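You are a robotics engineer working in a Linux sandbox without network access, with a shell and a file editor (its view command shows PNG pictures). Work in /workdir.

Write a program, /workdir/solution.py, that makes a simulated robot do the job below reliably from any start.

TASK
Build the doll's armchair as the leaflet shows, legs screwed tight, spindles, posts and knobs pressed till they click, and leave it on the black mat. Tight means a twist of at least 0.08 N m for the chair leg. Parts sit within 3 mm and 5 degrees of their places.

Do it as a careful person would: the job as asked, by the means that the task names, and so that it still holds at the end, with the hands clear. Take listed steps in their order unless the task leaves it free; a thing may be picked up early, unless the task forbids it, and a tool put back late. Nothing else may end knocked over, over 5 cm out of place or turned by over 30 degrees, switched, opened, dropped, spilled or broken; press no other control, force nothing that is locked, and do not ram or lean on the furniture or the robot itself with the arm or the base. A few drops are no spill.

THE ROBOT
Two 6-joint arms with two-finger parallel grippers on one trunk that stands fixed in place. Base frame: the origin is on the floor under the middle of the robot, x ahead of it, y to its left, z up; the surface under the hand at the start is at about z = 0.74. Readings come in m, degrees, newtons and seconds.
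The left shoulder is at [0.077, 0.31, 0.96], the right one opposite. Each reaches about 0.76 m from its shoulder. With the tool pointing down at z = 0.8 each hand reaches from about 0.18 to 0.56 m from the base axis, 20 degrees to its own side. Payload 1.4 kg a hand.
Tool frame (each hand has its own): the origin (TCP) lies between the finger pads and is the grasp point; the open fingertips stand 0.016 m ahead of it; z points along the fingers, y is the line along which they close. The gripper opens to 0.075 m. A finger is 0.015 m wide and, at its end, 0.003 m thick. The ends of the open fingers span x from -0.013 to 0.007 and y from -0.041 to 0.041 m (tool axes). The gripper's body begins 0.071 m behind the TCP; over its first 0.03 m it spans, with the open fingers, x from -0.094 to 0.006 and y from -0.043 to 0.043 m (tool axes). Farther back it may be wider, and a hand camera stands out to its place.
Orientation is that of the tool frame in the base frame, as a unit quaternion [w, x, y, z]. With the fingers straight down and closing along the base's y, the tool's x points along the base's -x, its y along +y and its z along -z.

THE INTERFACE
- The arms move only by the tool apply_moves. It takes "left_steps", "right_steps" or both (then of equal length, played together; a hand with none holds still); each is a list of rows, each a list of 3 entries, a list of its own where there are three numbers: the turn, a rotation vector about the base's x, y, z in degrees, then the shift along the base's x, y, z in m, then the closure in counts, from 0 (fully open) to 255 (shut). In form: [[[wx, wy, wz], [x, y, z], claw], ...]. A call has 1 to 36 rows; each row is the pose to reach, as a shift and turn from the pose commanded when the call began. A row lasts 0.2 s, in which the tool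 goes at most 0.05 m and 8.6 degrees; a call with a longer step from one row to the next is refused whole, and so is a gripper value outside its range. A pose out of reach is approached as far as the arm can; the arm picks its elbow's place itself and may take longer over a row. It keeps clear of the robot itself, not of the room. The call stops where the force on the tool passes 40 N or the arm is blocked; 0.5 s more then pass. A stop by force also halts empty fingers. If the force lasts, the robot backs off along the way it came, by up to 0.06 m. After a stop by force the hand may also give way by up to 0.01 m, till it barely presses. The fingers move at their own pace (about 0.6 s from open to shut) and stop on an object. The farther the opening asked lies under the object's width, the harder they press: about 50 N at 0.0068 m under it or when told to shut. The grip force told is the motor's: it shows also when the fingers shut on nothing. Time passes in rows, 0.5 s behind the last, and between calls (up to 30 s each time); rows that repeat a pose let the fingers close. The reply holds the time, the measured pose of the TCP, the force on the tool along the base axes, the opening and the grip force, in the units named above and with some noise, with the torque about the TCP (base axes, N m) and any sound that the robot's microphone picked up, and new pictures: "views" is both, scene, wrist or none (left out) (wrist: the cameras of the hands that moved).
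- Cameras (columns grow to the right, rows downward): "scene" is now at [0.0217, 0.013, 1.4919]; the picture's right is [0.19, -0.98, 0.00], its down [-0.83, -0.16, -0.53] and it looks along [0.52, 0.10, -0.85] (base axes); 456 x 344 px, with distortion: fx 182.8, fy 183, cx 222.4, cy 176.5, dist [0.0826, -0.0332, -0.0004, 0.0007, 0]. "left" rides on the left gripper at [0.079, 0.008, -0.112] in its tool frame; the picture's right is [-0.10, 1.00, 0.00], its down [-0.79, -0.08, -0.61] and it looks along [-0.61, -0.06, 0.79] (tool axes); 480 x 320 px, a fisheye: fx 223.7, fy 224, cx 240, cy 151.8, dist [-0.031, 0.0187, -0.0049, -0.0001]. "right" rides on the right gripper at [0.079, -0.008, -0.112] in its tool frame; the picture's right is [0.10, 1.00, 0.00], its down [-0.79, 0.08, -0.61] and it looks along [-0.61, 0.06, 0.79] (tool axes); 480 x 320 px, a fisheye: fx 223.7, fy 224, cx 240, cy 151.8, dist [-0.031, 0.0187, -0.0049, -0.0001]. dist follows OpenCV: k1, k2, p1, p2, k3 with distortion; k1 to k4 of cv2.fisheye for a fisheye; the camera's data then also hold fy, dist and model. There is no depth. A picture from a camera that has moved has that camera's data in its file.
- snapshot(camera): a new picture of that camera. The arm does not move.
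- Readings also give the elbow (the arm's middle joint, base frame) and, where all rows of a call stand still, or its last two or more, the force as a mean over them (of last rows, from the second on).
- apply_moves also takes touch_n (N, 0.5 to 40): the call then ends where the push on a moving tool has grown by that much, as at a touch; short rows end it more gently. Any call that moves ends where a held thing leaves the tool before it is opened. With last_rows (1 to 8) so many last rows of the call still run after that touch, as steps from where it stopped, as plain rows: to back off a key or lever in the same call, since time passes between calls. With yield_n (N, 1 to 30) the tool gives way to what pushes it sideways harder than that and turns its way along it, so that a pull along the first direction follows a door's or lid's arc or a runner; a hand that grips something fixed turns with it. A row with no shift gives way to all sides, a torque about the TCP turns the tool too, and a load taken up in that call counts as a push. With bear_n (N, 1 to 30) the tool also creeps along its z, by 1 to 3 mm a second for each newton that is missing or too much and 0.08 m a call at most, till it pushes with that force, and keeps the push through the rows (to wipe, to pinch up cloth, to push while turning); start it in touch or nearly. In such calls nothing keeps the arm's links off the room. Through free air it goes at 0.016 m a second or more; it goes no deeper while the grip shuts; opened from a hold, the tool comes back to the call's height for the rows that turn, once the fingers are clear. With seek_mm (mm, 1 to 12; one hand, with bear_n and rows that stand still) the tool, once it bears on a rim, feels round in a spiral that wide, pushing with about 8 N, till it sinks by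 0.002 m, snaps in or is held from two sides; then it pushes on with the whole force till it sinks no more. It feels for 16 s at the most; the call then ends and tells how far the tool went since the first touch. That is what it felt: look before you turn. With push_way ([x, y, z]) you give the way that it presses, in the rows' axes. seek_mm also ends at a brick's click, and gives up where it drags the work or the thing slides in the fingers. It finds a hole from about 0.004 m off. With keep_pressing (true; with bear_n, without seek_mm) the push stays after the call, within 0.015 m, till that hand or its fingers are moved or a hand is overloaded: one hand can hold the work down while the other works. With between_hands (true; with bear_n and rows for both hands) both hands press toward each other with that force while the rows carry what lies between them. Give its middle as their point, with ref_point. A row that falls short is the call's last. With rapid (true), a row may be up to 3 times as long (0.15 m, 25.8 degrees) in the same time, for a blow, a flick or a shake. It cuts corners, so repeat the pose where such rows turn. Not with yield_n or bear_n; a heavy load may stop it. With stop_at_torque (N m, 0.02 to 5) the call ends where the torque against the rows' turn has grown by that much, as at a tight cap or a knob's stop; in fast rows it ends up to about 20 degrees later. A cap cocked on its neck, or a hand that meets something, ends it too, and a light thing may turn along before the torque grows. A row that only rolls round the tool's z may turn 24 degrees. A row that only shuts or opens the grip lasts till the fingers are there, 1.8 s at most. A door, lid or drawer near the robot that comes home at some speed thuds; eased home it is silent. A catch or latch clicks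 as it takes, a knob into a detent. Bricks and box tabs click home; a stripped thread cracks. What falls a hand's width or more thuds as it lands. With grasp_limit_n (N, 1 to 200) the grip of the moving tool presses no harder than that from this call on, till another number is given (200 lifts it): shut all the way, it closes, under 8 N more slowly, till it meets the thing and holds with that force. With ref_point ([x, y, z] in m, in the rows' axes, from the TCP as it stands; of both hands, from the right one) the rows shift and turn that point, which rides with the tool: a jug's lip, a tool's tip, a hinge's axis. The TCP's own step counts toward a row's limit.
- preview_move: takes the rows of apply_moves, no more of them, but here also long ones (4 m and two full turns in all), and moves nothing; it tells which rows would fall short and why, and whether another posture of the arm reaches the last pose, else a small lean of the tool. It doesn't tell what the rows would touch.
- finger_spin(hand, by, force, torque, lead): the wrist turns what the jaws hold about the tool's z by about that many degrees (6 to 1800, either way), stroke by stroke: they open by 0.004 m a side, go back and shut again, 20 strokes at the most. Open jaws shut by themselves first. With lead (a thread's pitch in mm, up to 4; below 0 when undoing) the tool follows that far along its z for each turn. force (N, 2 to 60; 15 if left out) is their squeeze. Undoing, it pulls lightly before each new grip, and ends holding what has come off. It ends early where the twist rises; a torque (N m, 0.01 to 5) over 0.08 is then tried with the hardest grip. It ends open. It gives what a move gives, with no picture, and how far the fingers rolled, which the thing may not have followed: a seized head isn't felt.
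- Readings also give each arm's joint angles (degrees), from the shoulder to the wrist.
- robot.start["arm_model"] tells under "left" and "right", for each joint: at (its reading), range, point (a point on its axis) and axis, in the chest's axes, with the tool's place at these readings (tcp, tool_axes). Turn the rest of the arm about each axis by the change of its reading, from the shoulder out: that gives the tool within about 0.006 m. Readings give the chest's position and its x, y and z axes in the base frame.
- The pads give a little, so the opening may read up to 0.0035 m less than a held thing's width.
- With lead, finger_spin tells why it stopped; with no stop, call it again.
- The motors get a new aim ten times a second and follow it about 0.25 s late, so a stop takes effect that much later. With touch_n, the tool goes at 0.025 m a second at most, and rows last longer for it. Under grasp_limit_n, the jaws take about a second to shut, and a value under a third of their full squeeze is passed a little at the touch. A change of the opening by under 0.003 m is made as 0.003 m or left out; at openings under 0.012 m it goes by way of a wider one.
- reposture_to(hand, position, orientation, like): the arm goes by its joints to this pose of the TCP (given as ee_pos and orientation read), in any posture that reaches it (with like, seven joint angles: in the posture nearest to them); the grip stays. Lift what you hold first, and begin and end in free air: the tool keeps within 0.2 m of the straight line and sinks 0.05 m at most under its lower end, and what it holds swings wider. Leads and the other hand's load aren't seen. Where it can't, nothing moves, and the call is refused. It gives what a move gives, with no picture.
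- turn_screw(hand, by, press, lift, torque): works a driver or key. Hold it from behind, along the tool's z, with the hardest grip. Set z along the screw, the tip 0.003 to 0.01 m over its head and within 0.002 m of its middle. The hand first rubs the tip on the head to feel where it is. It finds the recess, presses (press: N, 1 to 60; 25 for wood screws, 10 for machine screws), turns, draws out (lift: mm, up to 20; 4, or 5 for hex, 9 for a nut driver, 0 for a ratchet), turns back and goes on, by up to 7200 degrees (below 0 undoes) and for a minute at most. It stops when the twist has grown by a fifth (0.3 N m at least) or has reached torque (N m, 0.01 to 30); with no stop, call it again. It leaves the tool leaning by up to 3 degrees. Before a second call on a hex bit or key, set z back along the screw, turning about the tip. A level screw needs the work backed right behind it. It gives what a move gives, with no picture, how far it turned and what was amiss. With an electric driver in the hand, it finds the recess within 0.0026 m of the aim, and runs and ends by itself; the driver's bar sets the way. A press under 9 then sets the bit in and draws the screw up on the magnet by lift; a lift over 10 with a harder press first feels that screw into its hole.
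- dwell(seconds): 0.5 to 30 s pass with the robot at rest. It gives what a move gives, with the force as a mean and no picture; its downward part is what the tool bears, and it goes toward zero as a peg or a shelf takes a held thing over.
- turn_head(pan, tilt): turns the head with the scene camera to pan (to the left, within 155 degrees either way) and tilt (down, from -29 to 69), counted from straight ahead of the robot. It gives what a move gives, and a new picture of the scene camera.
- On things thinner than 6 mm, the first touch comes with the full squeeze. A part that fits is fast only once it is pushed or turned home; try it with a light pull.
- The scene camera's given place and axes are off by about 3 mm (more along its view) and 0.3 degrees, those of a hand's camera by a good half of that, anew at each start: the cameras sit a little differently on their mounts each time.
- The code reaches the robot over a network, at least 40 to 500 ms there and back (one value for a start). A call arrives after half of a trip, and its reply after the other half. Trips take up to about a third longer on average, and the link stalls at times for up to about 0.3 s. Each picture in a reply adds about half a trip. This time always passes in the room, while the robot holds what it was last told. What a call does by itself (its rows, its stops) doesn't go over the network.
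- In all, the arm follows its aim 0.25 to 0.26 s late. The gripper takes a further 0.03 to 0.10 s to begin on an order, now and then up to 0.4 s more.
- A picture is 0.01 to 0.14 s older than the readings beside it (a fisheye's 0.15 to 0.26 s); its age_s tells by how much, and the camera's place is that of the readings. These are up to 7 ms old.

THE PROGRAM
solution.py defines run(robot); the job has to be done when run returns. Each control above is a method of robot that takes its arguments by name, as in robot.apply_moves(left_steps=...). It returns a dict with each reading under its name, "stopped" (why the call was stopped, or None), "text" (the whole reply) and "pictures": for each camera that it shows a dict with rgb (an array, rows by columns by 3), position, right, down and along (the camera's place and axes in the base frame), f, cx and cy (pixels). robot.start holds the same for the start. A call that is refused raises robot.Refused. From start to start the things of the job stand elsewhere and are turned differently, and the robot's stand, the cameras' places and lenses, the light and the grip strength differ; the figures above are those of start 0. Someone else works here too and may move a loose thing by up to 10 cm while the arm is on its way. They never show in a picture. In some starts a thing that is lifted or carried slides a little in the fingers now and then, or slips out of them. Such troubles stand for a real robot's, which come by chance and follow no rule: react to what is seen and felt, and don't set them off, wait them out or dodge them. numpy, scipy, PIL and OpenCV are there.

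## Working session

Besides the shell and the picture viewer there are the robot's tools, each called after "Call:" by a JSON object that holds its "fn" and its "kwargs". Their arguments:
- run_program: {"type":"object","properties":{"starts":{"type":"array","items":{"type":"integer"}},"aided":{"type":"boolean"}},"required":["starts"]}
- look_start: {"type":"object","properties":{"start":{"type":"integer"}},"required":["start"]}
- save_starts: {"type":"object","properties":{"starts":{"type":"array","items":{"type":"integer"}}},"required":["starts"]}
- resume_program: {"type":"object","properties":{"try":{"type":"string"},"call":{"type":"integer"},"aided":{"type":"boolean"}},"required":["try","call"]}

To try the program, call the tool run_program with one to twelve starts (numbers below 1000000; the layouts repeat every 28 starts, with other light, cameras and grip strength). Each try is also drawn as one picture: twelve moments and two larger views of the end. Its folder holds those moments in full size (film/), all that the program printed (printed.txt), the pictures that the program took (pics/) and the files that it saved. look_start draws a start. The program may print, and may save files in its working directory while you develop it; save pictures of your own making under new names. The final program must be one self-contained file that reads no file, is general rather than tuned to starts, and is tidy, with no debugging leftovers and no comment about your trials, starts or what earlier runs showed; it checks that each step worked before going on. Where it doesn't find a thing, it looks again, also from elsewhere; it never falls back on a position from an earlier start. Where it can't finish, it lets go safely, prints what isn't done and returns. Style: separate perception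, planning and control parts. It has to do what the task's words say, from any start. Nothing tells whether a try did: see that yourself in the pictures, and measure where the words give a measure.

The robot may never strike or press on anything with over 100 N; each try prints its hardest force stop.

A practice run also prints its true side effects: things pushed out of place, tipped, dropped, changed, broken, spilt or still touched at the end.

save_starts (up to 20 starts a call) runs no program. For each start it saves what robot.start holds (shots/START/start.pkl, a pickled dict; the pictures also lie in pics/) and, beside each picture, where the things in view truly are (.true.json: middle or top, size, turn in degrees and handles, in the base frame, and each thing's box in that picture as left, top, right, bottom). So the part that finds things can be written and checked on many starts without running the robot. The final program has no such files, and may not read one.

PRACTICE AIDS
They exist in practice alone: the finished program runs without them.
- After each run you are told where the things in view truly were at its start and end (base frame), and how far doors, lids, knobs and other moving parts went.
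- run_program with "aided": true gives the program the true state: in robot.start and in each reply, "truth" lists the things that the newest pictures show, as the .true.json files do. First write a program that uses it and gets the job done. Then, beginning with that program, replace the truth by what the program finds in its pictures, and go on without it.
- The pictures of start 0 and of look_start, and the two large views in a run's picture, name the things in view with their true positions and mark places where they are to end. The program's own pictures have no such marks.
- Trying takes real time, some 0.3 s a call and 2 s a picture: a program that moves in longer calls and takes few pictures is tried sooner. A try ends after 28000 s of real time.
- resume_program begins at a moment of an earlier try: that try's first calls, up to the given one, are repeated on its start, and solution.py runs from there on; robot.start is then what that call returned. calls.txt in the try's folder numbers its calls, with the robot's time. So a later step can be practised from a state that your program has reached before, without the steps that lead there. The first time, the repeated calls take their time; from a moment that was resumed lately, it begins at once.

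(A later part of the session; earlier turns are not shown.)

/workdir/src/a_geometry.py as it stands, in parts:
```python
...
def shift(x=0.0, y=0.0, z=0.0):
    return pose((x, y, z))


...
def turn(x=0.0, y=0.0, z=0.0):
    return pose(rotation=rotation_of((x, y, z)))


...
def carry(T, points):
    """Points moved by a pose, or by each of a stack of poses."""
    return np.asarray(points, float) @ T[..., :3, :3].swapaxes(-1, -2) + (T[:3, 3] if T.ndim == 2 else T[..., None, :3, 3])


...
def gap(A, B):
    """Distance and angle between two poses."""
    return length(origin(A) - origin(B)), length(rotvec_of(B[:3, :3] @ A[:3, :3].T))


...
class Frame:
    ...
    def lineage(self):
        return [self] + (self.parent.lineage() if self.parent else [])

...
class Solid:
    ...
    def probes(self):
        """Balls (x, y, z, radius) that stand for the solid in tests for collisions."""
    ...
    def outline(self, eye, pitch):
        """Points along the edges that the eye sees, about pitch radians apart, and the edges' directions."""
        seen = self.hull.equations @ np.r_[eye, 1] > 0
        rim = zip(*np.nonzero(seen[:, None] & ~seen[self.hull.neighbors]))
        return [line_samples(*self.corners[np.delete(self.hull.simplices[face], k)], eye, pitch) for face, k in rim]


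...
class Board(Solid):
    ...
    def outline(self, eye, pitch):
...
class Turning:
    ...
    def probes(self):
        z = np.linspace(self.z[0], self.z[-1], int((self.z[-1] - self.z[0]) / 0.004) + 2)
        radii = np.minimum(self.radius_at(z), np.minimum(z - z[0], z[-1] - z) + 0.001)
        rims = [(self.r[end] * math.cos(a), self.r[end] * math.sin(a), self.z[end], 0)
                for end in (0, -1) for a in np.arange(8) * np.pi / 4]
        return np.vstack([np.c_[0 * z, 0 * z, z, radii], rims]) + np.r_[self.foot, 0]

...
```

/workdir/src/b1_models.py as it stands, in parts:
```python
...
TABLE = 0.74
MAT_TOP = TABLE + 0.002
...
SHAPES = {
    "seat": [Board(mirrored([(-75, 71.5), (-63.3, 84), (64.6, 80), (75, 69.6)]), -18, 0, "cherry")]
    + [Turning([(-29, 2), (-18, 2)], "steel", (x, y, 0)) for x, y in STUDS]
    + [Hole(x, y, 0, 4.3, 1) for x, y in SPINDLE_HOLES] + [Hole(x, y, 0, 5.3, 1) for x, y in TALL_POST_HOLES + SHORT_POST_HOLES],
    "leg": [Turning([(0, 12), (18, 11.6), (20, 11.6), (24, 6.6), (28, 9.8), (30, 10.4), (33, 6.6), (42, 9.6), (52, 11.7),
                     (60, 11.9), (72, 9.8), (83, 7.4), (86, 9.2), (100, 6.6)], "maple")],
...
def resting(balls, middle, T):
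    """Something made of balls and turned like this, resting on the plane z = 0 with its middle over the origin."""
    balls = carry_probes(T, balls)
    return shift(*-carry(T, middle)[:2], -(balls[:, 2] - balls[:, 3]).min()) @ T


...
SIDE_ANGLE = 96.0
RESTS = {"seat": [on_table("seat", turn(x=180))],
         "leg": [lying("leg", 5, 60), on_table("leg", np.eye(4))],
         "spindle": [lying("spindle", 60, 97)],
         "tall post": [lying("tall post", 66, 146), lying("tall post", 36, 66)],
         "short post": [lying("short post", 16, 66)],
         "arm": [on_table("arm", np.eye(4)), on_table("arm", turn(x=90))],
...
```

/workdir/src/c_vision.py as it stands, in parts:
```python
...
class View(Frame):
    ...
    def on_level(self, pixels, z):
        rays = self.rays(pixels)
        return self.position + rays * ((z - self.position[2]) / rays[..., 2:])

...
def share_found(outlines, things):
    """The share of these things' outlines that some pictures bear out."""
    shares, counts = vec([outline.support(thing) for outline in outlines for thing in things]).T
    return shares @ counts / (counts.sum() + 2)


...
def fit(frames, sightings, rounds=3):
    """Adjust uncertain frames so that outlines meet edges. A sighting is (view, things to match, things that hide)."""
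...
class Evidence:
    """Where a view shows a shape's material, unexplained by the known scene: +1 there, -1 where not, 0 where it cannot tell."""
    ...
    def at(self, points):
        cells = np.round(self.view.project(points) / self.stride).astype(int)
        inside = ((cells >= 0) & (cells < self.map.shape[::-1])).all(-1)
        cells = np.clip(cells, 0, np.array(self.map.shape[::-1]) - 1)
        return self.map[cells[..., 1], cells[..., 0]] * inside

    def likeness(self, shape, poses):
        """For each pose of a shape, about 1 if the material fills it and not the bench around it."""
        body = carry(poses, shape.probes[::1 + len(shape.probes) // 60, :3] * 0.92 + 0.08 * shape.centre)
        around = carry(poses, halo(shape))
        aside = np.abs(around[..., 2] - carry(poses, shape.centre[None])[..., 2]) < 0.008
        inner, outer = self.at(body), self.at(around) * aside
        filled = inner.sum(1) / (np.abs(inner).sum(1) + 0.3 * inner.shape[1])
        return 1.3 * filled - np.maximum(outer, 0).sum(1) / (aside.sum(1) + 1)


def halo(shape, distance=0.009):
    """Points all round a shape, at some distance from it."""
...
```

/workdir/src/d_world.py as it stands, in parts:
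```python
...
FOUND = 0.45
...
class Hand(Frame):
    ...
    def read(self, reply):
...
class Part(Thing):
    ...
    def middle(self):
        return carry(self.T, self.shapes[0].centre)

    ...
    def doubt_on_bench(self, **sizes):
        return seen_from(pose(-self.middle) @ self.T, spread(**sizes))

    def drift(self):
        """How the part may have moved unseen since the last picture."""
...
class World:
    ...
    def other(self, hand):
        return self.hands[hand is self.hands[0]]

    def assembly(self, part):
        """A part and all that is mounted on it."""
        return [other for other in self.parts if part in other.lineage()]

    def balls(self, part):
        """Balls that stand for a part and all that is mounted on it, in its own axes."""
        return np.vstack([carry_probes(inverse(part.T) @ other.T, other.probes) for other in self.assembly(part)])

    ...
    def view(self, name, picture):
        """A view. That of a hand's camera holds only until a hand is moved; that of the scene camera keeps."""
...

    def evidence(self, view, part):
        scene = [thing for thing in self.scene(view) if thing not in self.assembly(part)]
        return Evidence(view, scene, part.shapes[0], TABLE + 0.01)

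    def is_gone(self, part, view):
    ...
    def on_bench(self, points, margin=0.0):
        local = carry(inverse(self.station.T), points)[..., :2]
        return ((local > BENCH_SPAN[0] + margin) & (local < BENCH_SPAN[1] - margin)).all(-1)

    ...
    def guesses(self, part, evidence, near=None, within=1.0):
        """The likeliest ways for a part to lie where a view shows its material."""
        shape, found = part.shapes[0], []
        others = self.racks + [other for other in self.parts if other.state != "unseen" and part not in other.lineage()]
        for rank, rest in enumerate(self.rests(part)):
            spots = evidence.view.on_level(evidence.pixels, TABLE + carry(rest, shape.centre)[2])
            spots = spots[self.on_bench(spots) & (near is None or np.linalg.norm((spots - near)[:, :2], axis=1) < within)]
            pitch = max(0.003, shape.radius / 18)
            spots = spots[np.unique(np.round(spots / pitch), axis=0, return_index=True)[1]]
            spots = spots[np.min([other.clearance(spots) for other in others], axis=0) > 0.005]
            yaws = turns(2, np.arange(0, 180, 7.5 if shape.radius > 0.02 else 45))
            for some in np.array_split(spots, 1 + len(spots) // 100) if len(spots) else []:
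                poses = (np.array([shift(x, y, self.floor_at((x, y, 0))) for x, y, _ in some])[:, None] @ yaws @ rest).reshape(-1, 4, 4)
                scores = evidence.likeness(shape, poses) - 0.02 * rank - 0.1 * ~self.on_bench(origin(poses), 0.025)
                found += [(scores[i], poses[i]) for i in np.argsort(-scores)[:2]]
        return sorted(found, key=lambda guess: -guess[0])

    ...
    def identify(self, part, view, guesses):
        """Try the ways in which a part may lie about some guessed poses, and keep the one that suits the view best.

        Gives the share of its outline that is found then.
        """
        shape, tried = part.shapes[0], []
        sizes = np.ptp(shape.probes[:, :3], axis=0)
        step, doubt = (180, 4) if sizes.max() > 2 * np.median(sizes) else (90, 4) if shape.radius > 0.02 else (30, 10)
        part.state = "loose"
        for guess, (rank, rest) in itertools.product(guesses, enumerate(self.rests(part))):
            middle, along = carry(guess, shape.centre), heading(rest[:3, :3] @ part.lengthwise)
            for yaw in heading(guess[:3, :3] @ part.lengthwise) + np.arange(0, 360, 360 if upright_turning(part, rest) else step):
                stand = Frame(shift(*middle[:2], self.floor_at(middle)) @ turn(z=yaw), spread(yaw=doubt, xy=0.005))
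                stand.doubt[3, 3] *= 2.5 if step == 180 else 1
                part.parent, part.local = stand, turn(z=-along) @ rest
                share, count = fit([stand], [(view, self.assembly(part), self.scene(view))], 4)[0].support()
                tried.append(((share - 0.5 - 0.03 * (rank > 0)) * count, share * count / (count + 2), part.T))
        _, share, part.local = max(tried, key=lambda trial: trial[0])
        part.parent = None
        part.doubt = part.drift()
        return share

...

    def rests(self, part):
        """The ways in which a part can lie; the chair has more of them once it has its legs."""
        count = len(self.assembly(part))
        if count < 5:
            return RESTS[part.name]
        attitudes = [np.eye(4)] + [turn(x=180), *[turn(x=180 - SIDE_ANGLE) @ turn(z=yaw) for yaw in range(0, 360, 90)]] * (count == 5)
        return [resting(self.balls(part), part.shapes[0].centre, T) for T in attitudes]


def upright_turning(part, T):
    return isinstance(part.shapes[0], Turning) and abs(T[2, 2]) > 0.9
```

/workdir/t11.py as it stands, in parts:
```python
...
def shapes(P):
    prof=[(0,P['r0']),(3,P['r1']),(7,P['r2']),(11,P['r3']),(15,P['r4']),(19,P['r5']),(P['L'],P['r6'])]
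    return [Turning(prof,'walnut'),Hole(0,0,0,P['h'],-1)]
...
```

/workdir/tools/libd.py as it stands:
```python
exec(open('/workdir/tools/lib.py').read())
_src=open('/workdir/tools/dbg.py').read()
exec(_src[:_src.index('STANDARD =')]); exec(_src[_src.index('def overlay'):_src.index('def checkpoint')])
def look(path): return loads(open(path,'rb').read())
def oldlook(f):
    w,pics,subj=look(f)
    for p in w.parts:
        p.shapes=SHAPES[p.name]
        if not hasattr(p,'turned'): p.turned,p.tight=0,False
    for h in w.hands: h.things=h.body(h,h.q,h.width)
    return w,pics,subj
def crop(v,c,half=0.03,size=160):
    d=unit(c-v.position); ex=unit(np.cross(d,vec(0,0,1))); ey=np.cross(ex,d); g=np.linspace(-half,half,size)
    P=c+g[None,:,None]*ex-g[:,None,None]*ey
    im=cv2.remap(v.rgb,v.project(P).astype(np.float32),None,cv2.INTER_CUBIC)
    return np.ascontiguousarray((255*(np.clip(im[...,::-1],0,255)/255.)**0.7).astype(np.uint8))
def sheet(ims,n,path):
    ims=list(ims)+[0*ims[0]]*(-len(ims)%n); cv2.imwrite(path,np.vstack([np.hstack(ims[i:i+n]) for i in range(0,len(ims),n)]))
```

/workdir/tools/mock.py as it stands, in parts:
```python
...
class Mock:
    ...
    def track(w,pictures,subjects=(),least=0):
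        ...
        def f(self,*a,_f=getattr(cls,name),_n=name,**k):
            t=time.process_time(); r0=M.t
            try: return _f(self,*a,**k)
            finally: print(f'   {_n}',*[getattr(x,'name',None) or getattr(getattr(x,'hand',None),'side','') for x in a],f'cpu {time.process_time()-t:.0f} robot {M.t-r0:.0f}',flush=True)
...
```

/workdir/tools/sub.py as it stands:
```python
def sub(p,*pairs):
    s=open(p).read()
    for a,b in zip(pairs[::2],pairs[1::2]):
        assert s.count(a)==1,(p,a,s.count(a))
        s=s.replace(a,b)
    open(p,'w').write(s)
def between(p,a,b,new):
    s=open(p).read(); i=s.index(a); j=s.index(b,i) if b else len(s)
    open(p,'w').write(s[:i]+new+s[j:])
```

```bash
cd /workdir; python3 - <<'E'
exec(open('tools/sub.py').read())
sub('src/c_vision.py','''    def likeness(self, shape, poses):
        """For each pose of a shape, about 1 if the material fills it and not the bench around it."""
        body = carry(poses, shape.probes[::1 + len(shape.probes) // 60, :3] * 0.92 + 0.08 * shape.centre)
        around = carry(poses, halo(shape))
        aside = np.abs(around[..., 2] - carry(poses, shape.centre[None])[..., 2]) < 0.008
        inner, outer = self.at(body), self.at(around) * aside
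        filled = inner.sum(1) / (np.abs(inner).sum(1) + 0.3 * inner.shape[1])
        return 1.3 * filled - np.maximum(outer, 0).sum(1) / (aside.sum(1) + 1)
''','''    def filling(self, points, poses):
        """For each pose of some points, about 1 if the material shows at all of them."""
        inner = self.at(carry(poses, points[::1 + len(points) // 60]))
        return 1.3 * inner.sum(1) / (np.abs(inner).sum(1) + 0.3 * inner.shape[1])

    def likeness(self, shape, poses):
        """For each pose of a shape, about 1 if the material fills it and not the bench around it."""
        around = carry(poses, halo(shape))
        aside = np.abs(around[..., 2] - carry(poses, shape.centre[None])[..., 2]) < 0.008
        spilling = np.maximum(self.at(around) * aside, 0).sum(1) / (aside.sum(1) + 1)
        return self.filling(shape.probes[:, :3] * 0.92 + 0.08 * shape.centre, poses) - spilling
''')
sub('src/d_world.py','''    def evidence(self, view, part):
        scene = [thing for thing in self.scene(view) if thing not in self.assembly(part)]
        return Evidence(view, scene, part.shapes[0], TABLE + 0.01)
''','''    def evidence(self, view, part, name=None):
        """Where a view shows the material of a part, or that of the parts of some name on it."""
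        scene = [thing for thing in self.scene(view) if thing not in self.assembly(part)]
        return Evidence(view, scene, SHAPES[name or part.name][0], TABLE + 0.01)
''')
between('src/d_world.py','    def rests(self, part):','def upright_turning','''    def chair_rests(self):
        """The ways in which the chair can lie; it has more of them once it has its legs."""
        count, sides = len(self.assembly(self.chair)), [turn(x=180 - SIDE_ANGLE) @ turn(z=yaw) for yaw in (0, 90)]
        attitudes = [turn(x=180)] * (count <= 5) + [np.eye(4)] * (count >= 5) + sides * (count == 5)
        return [resting(self.balls(self.chair), SHAPES["seat"][0].centre, T) for T in attitudes]

    def chair_guesses(self, views):
        """Distinct poses in which the chair would best cover what some views show of its woods."""
        seat, found = SHAPES["seat"][0], []
        legs = [carry(part.local, part.probes[:, :3]) for part in self.assembly(self.chair) if part.name == "leg"]
        rim = halo(seat)[np.abs(halo(seat)[:, 2] - seat.centre[2]) < 0.008]
        woods = [(self.evidence(view, self.chair), self.evidence(view, self.chair, "leg")) for view in views]
        for rest in self.chair_rests():
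            spots = np.vstack([dark.view.on_level(dark.pixels, MAT_TOP + carry(rest, seat.centre)[2]) for dark, _ in woods])
            spots = np.unique(np.round(spots[self.on_bench(spots, 0.05), :2] / 0.01), axis=0) * 0.01
            places = np.array([shift(x, y, MAT_TOP) for x, y in spots]).reshape(-1, 4, 4)
            for yaw in range(0, 360, 10) if len(places) else []:
                poses = places @ turn(z=yaw) @ rest
                scores = sum(dark.filling(0.9 * seat.probes[:, :3], poses) - 0.5 * dark.filling(rim, poses)
                             + (light.filling(np.vstack(legs), poses) if legs else 0) for dark, light in woods)
                found.append((scores.max(), poses[scores.argmax()]))
        guesses = []
        for _, T in sorted(found, key=lambda guess: -guess[0]):
            if all(gap(T, other)[0] > 0.02 or gap(T, other)[1] > 15 for other in guesses) and len(guesses) < 12:
                guesses += [T, T @ turn(z=180)]
        return guesses

    def locate_chair(self, views):
        """Search some views for the chair. Tells whether it was found; if not, the old belief stays."""
        chair, parts = self.chair, self.assembly(self.chair)
        tried = [(0.0, chair.local)]
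        for chair.local in [chair.local] + self.chair_guesses(views):
            chair.doubt = chair.doubt_on_bench(tilt=1.5 * (abs(chair.T[2, 2]) < 0.9) + 0.2, yaw=5, xy=0.007, z=0.0015)
            outlines = fit([chair], [(view, parts, self.scene(view)) for view in views], 4)
            tried.append(((share_found(outlines, parts) - FOUND) * sum(len(outline.points) for outline in outlines), chair.local))
        merit, chair.local = max(tried, key=lambda trial: trial[0])
        chair.doubt = 2 * chair.drift()
        return merit > 0


''')
s=open('src/d_world.py').read()
s=s.replace('enumerate(self.rests(part))','enumerate(RESTS[part.name])')
s=s.replace('''        step, doubt = (180, 4) if sizes.max() > 2 * np.median(sizes) else (90, 4) if shape.radius > 0.02 else (30, 10)''','''        step, doubt = (180, 4) if sizes.max() > 2 * np.median(sizes) else (30, 10)''')
s=s.replace('''fit([stand], [(view, self.assembly(part), self.scene(view))], 4)''','''fit([stand], [(view, [part], self.scene(view))], 4)''')
s=s.replace('''if other.state != "unseen" and part not in other.lineage()]''','''if other.state != "unseen" and other is not part]''')
open('src/d_world.py','w').write(s)
E
grep -n "rests(\|RESTS\[\|RESTS " src/*.py tools/mock.py | cut -c1-160; cat tools/lib.py; cat > tools/t64.py <<'E'
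exec(open('/workdir/tools/libd.py').read())
import glob,time
def trial(f,cams,truth=None):
    w,pics,subj=look(f)
    if any(c not in pics for c in cams if c!='hand') or w.chair.state=='held': return
    pics={c:p for c,p in pics.items() if c in cams or c!='scene' and 'hand' in cams}
    w.track(pics,[w.chair]); T=w.chair.T
    views=[w.view(c,p) for c,p in pics.items()]
    w.chair.local=shift(0.05,0.05)@T@turn(z=40); t=time.time(); g=w.chair_guesses(views); t1=time.time()-t; ok=w.locate_chair(views)
    rank=[i for i,x in enumerate(g) if gap(x,T)[0]<0.02 and gap(x,T)[1]<12]
    d,a=gap(T,w.chair.T); print(f[9:],list(pics),len(w.assembly(w.chair)),'z%.1f'%T[2,2],ok,'miss %.1f mm %.1f'%(d*1e3,a),'rank',rank[:1],'t %.1f %.1f'%(t1,time.time()-t-t1),w.chair.middle.round(3) if d>0.01 else '',flush=True)
if __name__=='__main__':
    import re
    for d in sys.argv[1:]:
        txt=open(f'runs/{d}/printed.txt',errors='ignore').read()
        ns=[int(x) for x in re.findall(r'\[(\d+) [^\]]*\] ##  chair',txt)]
        for n in ns:
            for cams in (['scene'],['scene','hand']): trial(f'runs/{d}/look/{n:04d}.pkl',cams)
E
export OMP_NUM_THREADS=1; python3 tools/t64.py 017_start29 017_start31 017_start36 > /tmp/a.txt & python3 tools/t64.py 017_start46 017_start47 017_start51; wait; cat /tmp/a.txt
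```

```text
src/b1_models.py:91:RESTS = {"seat": [on_table("seat", turn(x=180))],
src/d_world.py:305:        for rank, rest in enumerate(RESTS[part.name]):
src/d_world.py:335:        for guess, (rank, rest) in itertools.product(guesses, enumerate(RESTS[part.name])):
src/d_world.py:358:    def chair_rests(self):
src/d_world.py:370:        for rest in self.chair_rests():
src/f_grasping.py:134:        for rest in RESTS[part.name][:3 if part.name in ("leg", "knob") else 1]:
tools/mock.py:12:            if spots: c=spots.pop(0); p.local=shift(c[0],c[1],TABLE)@turn(z=s.rng.uniform(0,360))@RESTS['knob'][0]; p.state='loose'
tools/mock.py:15:            k=w.parts[5]; k.local=w.station.T@shift(0.136+s.rng.uniform(0.0115,0.014),s.rng.uniform(0.15,0.36))@turn(z=s.rng.uniform(0,360))@RE
tools/mock.py:24:            T=shift(c[0],c[1],w.floor_at(c))@turn(z=s.rng.uniform(0,360))@RESTS[p.name][0]
tools/mock.py:49:        for rest in w.rests(p):
import pickle,time,glob,sys,os,json
for f in sorted(glob.glob('/workdir/src/*.py')): exec(compile(open(f).read(),f,'exec'))
exec(open('/workdir/tools/draw.py').read())
np.set_printoptions(precision=4, suppress=True, linewidth=200)
def hand_pose(r,h): return pose(r[h+'_ee_pos'],Rotation.from_quat(np.roll(r[h+'_orientation'],-1)).as_matrix())
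def rectify(v,o,ex,ey,xr,yr,res=0.00025,grid=0.01,label=''):
    xs=np.arange(xr[0],xr[1],res); ys=np.arange(yr[1],yr[0],-res)
    P=vec(o)+xs[None,:,None]*vec(ex)+ys[:,None,None]*vec(ey)
    im=cv2.remap(v.rgb,v.project(P).astype(np.float32),None,cv2.INTER_CUBIC)
    im=np.ascontiguousarray((255*(np.clip(im[...,::-1],0,255)/255.)**0.7).astype(np.uint8)); ov=im.copy()
    for x in np.arange(math.ceil(xr[0]/grid),xr[1]/grid)*grid:
        u=int(round((x-xr[0])/res)); cv2.line(ov,(u,0),(u,len(ys)),(255,255,255)); cv2.putText(im,'%.0f'%(x*1e3),(u-8,10),0,0.33,(0,255,255))
    for y in np.arange(math.ceil(yr[0]/grid),yr[1]/grid)*grid:
        u=int(round((yr[1]-y)/res)); cv2.line(ov,(0,u),(len(xs),u),(255,255,255)); cv2.putText(im,'%.0f'%(y*1e3),(0,u+3),0,0.33,(0,255,255))
    cv2.putText(im,label,(30,25),0,0.45,(0,0,255))
    return cv2.addWeighted(im,0.8,ov,0.2,0)
def side(v,foot,zr,w=0.02,res=0.00025,label=''):
    d=vec(foot)-v.position; ex=unit(vec(d[1],-d[0],0)); return rectify(v,foot,ex,(0,0,1),(-w,w),zr,res,0.01,label)
from scipy.spatial import cKDTree
def calibrate(P,free,build,iters=6,sig=2.0,verbose=True):
    """P: dict of params (mm). build(P)-> list of (frames,sighting); frames persist between builds."""
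    P0=dict(P)
    for it in range(iters):
        H=np.eye(len(free))/sig**2; g=np.array([(P0[k]-P[k])/sig**2 for k in free]); tot=[]
        base=build(P)
        for frames,s in base:
            if frames:
                saved=[f.doubt for f in frames]; 
                for f in frames:
                    if not hasattr(f,'d0'): f.d0=f.doubt
                    f.doubt=f.d0*(1 if it==0 else 0.4)
                fit(frames,[s],3)
        outs=[Outline(*s,pitch=3) for _,s in base]
        cols=[[] for _ in base]
        for k in free:
            Q=dict(P); Q[k]+=0.01
            for n,(frames,s) in enumerate(build(Q)):
                o=outs[n]
                if not len(o.points): cols[n].append(np.zeros(0)); continue
                pts=np.vstack([carry(t.T,p) for t in s[1] for sh in t.shapes for p,_ in sh.outline(carry(inverse(t.T),s[0].position),3/s[0].focal[0])])
                d,j=cKDTree(pts).query(o.points)
                cols[n].append(np.where(d<5e-5,((s[0].project(pts[j])-o.pixels)*o.normals).sum(1)/0.01,0))
        for n,(frames,s) in enumerate(base):
            o=outs[n]
            if not len(o.points): continue
            m,e=o.edges(4); sg=max(0.6,1.8-0.4*it); w=m*np.exp(-.5*(e/sg)**2); w/=w.sum(1,keepdims=True)+.15
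            W=w.sum(1); r=(w*e).sum(1)/(W+1e-9); Jp=np.array(cols[n]).T; tot.append((W.sum(),(W*r*r).sum(),len(W)))
            if frames:
                Jf=np.hstack([b@f.d0 for b,f in zip(o.jacobian(frames),frames)]); A=Jf.T@(Jf*W[:,None])+np.eye(Jf.shape[1]); B=Jf.T@(Jp*W[:,None])
                H+=Jp.T@(Jp*W[:,None])-B.T@np.linalg.solve(A,B); g+=Jp.T@(W*r)-B.T@np.linalg.solve(A,Jf.T@(W*r))
            else: H+=Jp.T@(Jp*W[:,None]); g+=Jp.T@(W*r)
        d=np.linalg.solve(H,g)
        for k,x in zip(free,d): P[k]+=x
        t=np.sum(tot,0); print(it,'share %.3f rms %.3f'%(t[0]/t[2],(t[1]/t[0])**.5))
    sd=np.sqrt(np.diag(np.linalg.inv(H)))
    if verbose: print(', '.join('%s=%.2f(%.2f)'%(k,P[k],s) for k,s in zip(free,sd)))
    return outs
start46/look/0445.pkl ['scene'] 5 z0.1 True miss 1.9 mm 0.2 rank [1] t 1.0 1.9 
start46/look/0445.pkl ['right', 'scene'] 5 z0.1 True miss 0.2 mm 0.1 rank [3] t 1.6 3.9 
start46/look/0475.pkl ['scene'] 5 z1.0 True miss 0.7 mm 0.1 rank [0] t 1.2 1.9 
start46/look/0475.pkl ['left', 'scene'] 5 z1.0 True miss 0.0 mm 0.0 rank [0] t 1.9 3.7 
start47/look/0426.pkl ['scene'] 5 z0.1 True miss 2.8 mm 0.1 rank [] t 0.8 1.6 
start47/look/0426.pkl ['left', 'scene'] 5 z0.1 True miss 0.1 mm 0.0 rank [1] t 1.9 4.2 
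start47/look/0454.pkl ['scene'] 5 z1.0 True miss 0.6 mm 0.1 rank [1] t 1.3 2.1 
start47/look/0454.pkl ['left', 'scene'] 5 z1.0 True miss 0.1 mm 0.0 rank [0] t 2.6 4.7 
start51/look/0474.pkl ['scene'] 5 z0.1 True miss 20.1 mm 91.1 rank [] t 0.9 1.7 [0.421 0.145 0.817]
start51/look/0474.pkl ['left', 'scene'] 5 z0.1 True miss 0.0 mm 0.0 rank [1] t 1.7 3.9 
start51/look/0501.pkl ['scene'] 5 z1.0 True miss 0.5 mm 0.5 rank [1] t 1.0 1.7 
start51/look/0501.pkl ['left', 'scene'] 5 z1.0 True miss 0.0 mm 0.0 rank [1] t 1.7 3.5 
start29/look/0390.pkl ['scene'] 5 z0.1 True miss 1.9 mm 0.3 rank [] t 0.9 1.7 
start29/look/0390.pkl ['right', 'scene'] 5 z0.1 True miss 0.2 mm 0.1 rank [3] t 1.6 4.0 
start29/look/0419.pkl ['scene'] 5 z1.0 True miss 0.2 mm 0.1 rank [1] t 1.1 1.8 
start29/look/0419.pkl ['left', 'scene'] 5 z1.0 True miss 0.0 mm 0.0 rank [2] t 2.0 3.8 
start31/look/0438.pkl ['scene'] 5 z0.1 True miss 1.6 mm 0.4 rank [] t 0.8 1.5 
start31/look/0438.pkl ['left', 'scene'] 5 z0.1 True miss 0.0 mm 0.0 rank [5] t 1.4 3.3 
start31/look/0465.pkl ['scene'] 5 z1.0 True miss 0.4 mm 0.1 rank [1] t 1.2 1.9 
start31/look/0465.pkl ['left', 'scene'] 5 z1.0 True miss 0.0 mm 0.0 rank [1] t 2.0 3.8 
start36/look/0394.pkl ['scene'] 5 z0.1 True miss 1.7 mm 0.2 rank [1] t 0.9 1.7 
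start36/look/0394.pkl ['right', 'scene'] 5 z0.1 True miss 0.0 mm 0.0 rank [1] t 1.5 4.0 
start36/look/0424.pkl ['scene'] 5 z1.0 True miss 0.4 mm 0.1 rank [1] t 1.3 2.1 
start36/look/0424.pkl ['left', 'scene'] 5 z1.0 True miss 0.1 mm 0.0 rank [0] t 2.1 4.0 
```

```bash
cd /workdir && wc -l src/*.py && cat src/h2_finding.py
```

```text
   361 src/a_geometry.py
   131 src/b1_models.py
    76 src/b2_kinematics.py
   308 src/c_vision.py
   399 src/d_world.py
   142 src/e_planning.py
   450 src/f_grasping.py
   208 src/g_control.py
   142 src/h1_skills.py
   162 src/h2_finding.py
   215 src/h3_fitting.py
   192 src/i_job.py
  2786 total


# ======================================================================================
# Control: searching for the workplace and for the parts.
# ======================================================================================

RECOGNISED = 0.66
HEAD_POSES = [(0, 55), (-15, 62), (15, 48)]


class Finder(Skills):
    def scene_view(self):
        return self.world.view("scene", self.rig.pictures("scene")["scene"])

    def survey(self):
        """Find the workplace, how the cameras sit on the hands, and how far off the hands' readings are."""
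        world, rig = self.world, self.rig
        for hand in world.hands:
            rig.sweep(hand, [hand.joints_for(parking(hand))], 0.04)
        heads = iter(HEAD_POSES)
        while not world.survey(rig.pictures("scene")["scene"]):
            pan, tilt = next(heads, (None, None))
            if pan is None:
                raise Stuck("the workplace is not found")
            rig.call("turn_head", pan=pan, tilt=tilt)
        self.spot_chair()
        middle = world.station.position
        for hand in world.hands:
            for opening in (FULL_OPENING, 0.025):
                rig.set_opening(hand, opening)
                world.calibrate(hand, rig.pictures(hand.side)[hand.side])
            side = hand.linkage.sign
            for T in (tool_pose((middle[0] - 0.1, middle[1] + 0.15 * side, 0.97), -15 * side, 15),
                      tool_pose((middle[0] - 0.08, middle[1] + 0.03 * side, 0.9), -30 * side, 25)):
                self.travel(hand, T)
                self.look([hand.side])
            self.park(hand)

    def recognise(self, part, view, guesses, least=RECOGNISED):
        """Whether a view shows a part, and no other of the same wood, about one of these poses. If not, the old belief stays."""
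        belief = part.state, part.parent, part.local, part.doubt
        alike = {other.name: other for other in self.world.parts
                 if other.state == "unseen" and other.name != part.name and other.shapes[0].material == part.shapes[0].material}
        for other in alike.values() if guesses and part is not self.chair else []:
            part.state = "unseen"
            rivals = self.world.candidates(other, view, carry(guesses[0], part.shapes[0].centre), 0.03)[:1]
            least = max(least, self.world.identify(other, view, rivals) if rivals else 0)
            other.state = "unseen"
        if guesses and self.world.identify(part, view, guesses) > least:
            return True
        part.state, part.parent, part.local, part.doubt = belief
        return False

    def spot_chair(self):
        """Find roughly where the chair is, without moving a hand."""
        view = self.scene_view()
        return self.recognise(self.chair, view, self.world.candidates(self.chair, view)[:2], FOUND)

    def peer(self, point, distance, across=None, part=None):
        """Bring a free hand's camera to where it sees a point well. Gives that hand, or None."""
        for hand in sorted(self.world.hands, key=lambda hand: length(point - hand.linkage.foot)):
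            T = None if hand.held else viewpoint(self.world, hand, point, None, distance, across, part)
            if T is not None:
                with contextlib.suppress(NoWay):
                    self.travel(hand, T)
                    return hand
        return None

    def close_view(self, point, distance, across=None, part=None):
        hand = self.peer(point, distance, across, part)
        if hand is None:
            return None
        pictures = self.rig.pictures(hand.side)
        self.world.track(pictures)
        return self.world.view(hand.side, pictures[hand.side])

    def inspect(self, part, guess):
        """Look closely at where a part seems to lie, until it is seen from its side. Tells whether it is there."""
        shape, seen = part.shapes[0], False
        for _ in range(3):
            point = carry(guess, shape.centre)
            view = self.close_view(point, 0.13 + shape.radius, guess[:3, :3] @ part.lengthwise, part)
            if view is None or not self.recognise(part, view, self.world.candidates(part, view, point, 0.04)[:1]):
                break
            guess, seen = part.T, True
            if abs(unit(point - view.position) @ guess[:3, :3] @ part.lengthwise) < 0.55:
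                break
        return seen

    def views_of_bench(self, part):
        """Ever more views to search for a part in: from the head, and then from the hands, until all of the bench is shown.

        The hands look first at what is hidden from the head, and near where the part was last or where its like lie.
        """
        alike = [other.position for other in self.world.parts if other.name == part.name and other.state == "loose"]
        near = part.middle if part.taken_from is not None else alike[0] if alike else self.world.station.position
        for hand in self.world.hands:
            if not hand.held:
                self.park(hand)
        view, spots = self.scene_view(), self.world.bench_spots()
        spots = spots[np.argsort(np.linalg.norm((spots - near)[:, :2], axis=1) + 0.35 * view.bares(spots - (0, 0, 0.005), self.world.scene(view)))]
        yield view
        while len(spots):
            view, distances = self.close_view(spots[0], 0.22), np.linalg.norm(spots - spots[0], axis=1)
            if view is None:
                spots = spots[distances > 0.04]
                continue
            shown = view.bares(spots - (0, 0, 0.005), self.world.scene(view)) & (np.linalg.norm(spots - view.position, axis=1) < 0.38)
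            spots = spots[~shown & (distances > 0.02)]
            yield view

    def search(self, part, views):
        """Inspect the places where some views seem to show a part. Tells whether it was found."""
        tried = []
        for view in views:
            for guess in self.world.candidates(part, view)[:3]:
                point = carry(guess, part.shapes[0].centre)
                if sum(length(point - other) < 0.015 for other in tried) < 2:
                    tried.append(point)
                    if self.inspect(part, guess):
                        return True
        return False

    def find(self, part):
        if not self.search(part, self.views_of_bench(part)):
            raise Stuck(f"the {part.name} is not found")

    def find_loose_parts(self, thoroughly=False):
        """Look for the parts that have not been seen, and for those that have gone from where they lay."""
        for hand in self.world.hands:
            self.park(hand)
        view = self.scene_view()
        for part in sorted(self.world.parts, key=lambda part: -np.ptp(part.shapes[0].probes[:, :3], axis=0).prod()):
            if part is not self.chair and part.state == "loose" and self.world.is_gone(part, view):
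                part.state, part.taken_from = "unseen", part.T
            if part.state == "unseen" and not self.search(part, [view]) and (thoroughly or part.name != "knob"):
                self.search(part, self.views_of_bench(part))

    def find_in_hand(self, part):
        """Find how a part has slid and swung between the fingers."""
        hand = part.parent
        self.post_watcher(hand, part.middle, [])
        guesses = [turn(y=angle) @ part.local for angle in (0, 15, -15, 30, -30, 50, -50, 75, -75)]
        doubt = np.diag(np.r_[np.radians([3, 6, 3]), 0.006, 0.0005, 0.006])
        self.world.choose_pose(part, self.rig.pictures(*self.eyes(hand, part.middle)), guesses, doubt)

    def is_in_place(self, part):
        """Whether a part that was missed in its rack or on the chair is there after all, seen from another side."""
        nearest = min(self.world.hands, key=lambda hand: length(hand.position - part.middle))
        hand = self.peer(part.middle, 0.2, part.middle - nearest.camera.position, part)
        parts = [part, self.chair] if part.state == "mounted" else [part]
        return hand is not None and part not in self.world.track(self.rig.pictures(hand.side), parts)

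    def find_again(self, part):
        if part.state == "held":
            self.find_in_hand(part)
        elif part is self.chair:
            self.inspect(part, part.T) or self.find(part)
        elif not (self.inspect(part, part.T) if part.state == "loose" else part.state != "unseen" and self.is_in_place(part)):
            part.attach(None)
            part.state, part.turned, part.done, part.taken_from = "unseen", 0.0, False, part.T
            self.find(part)
```

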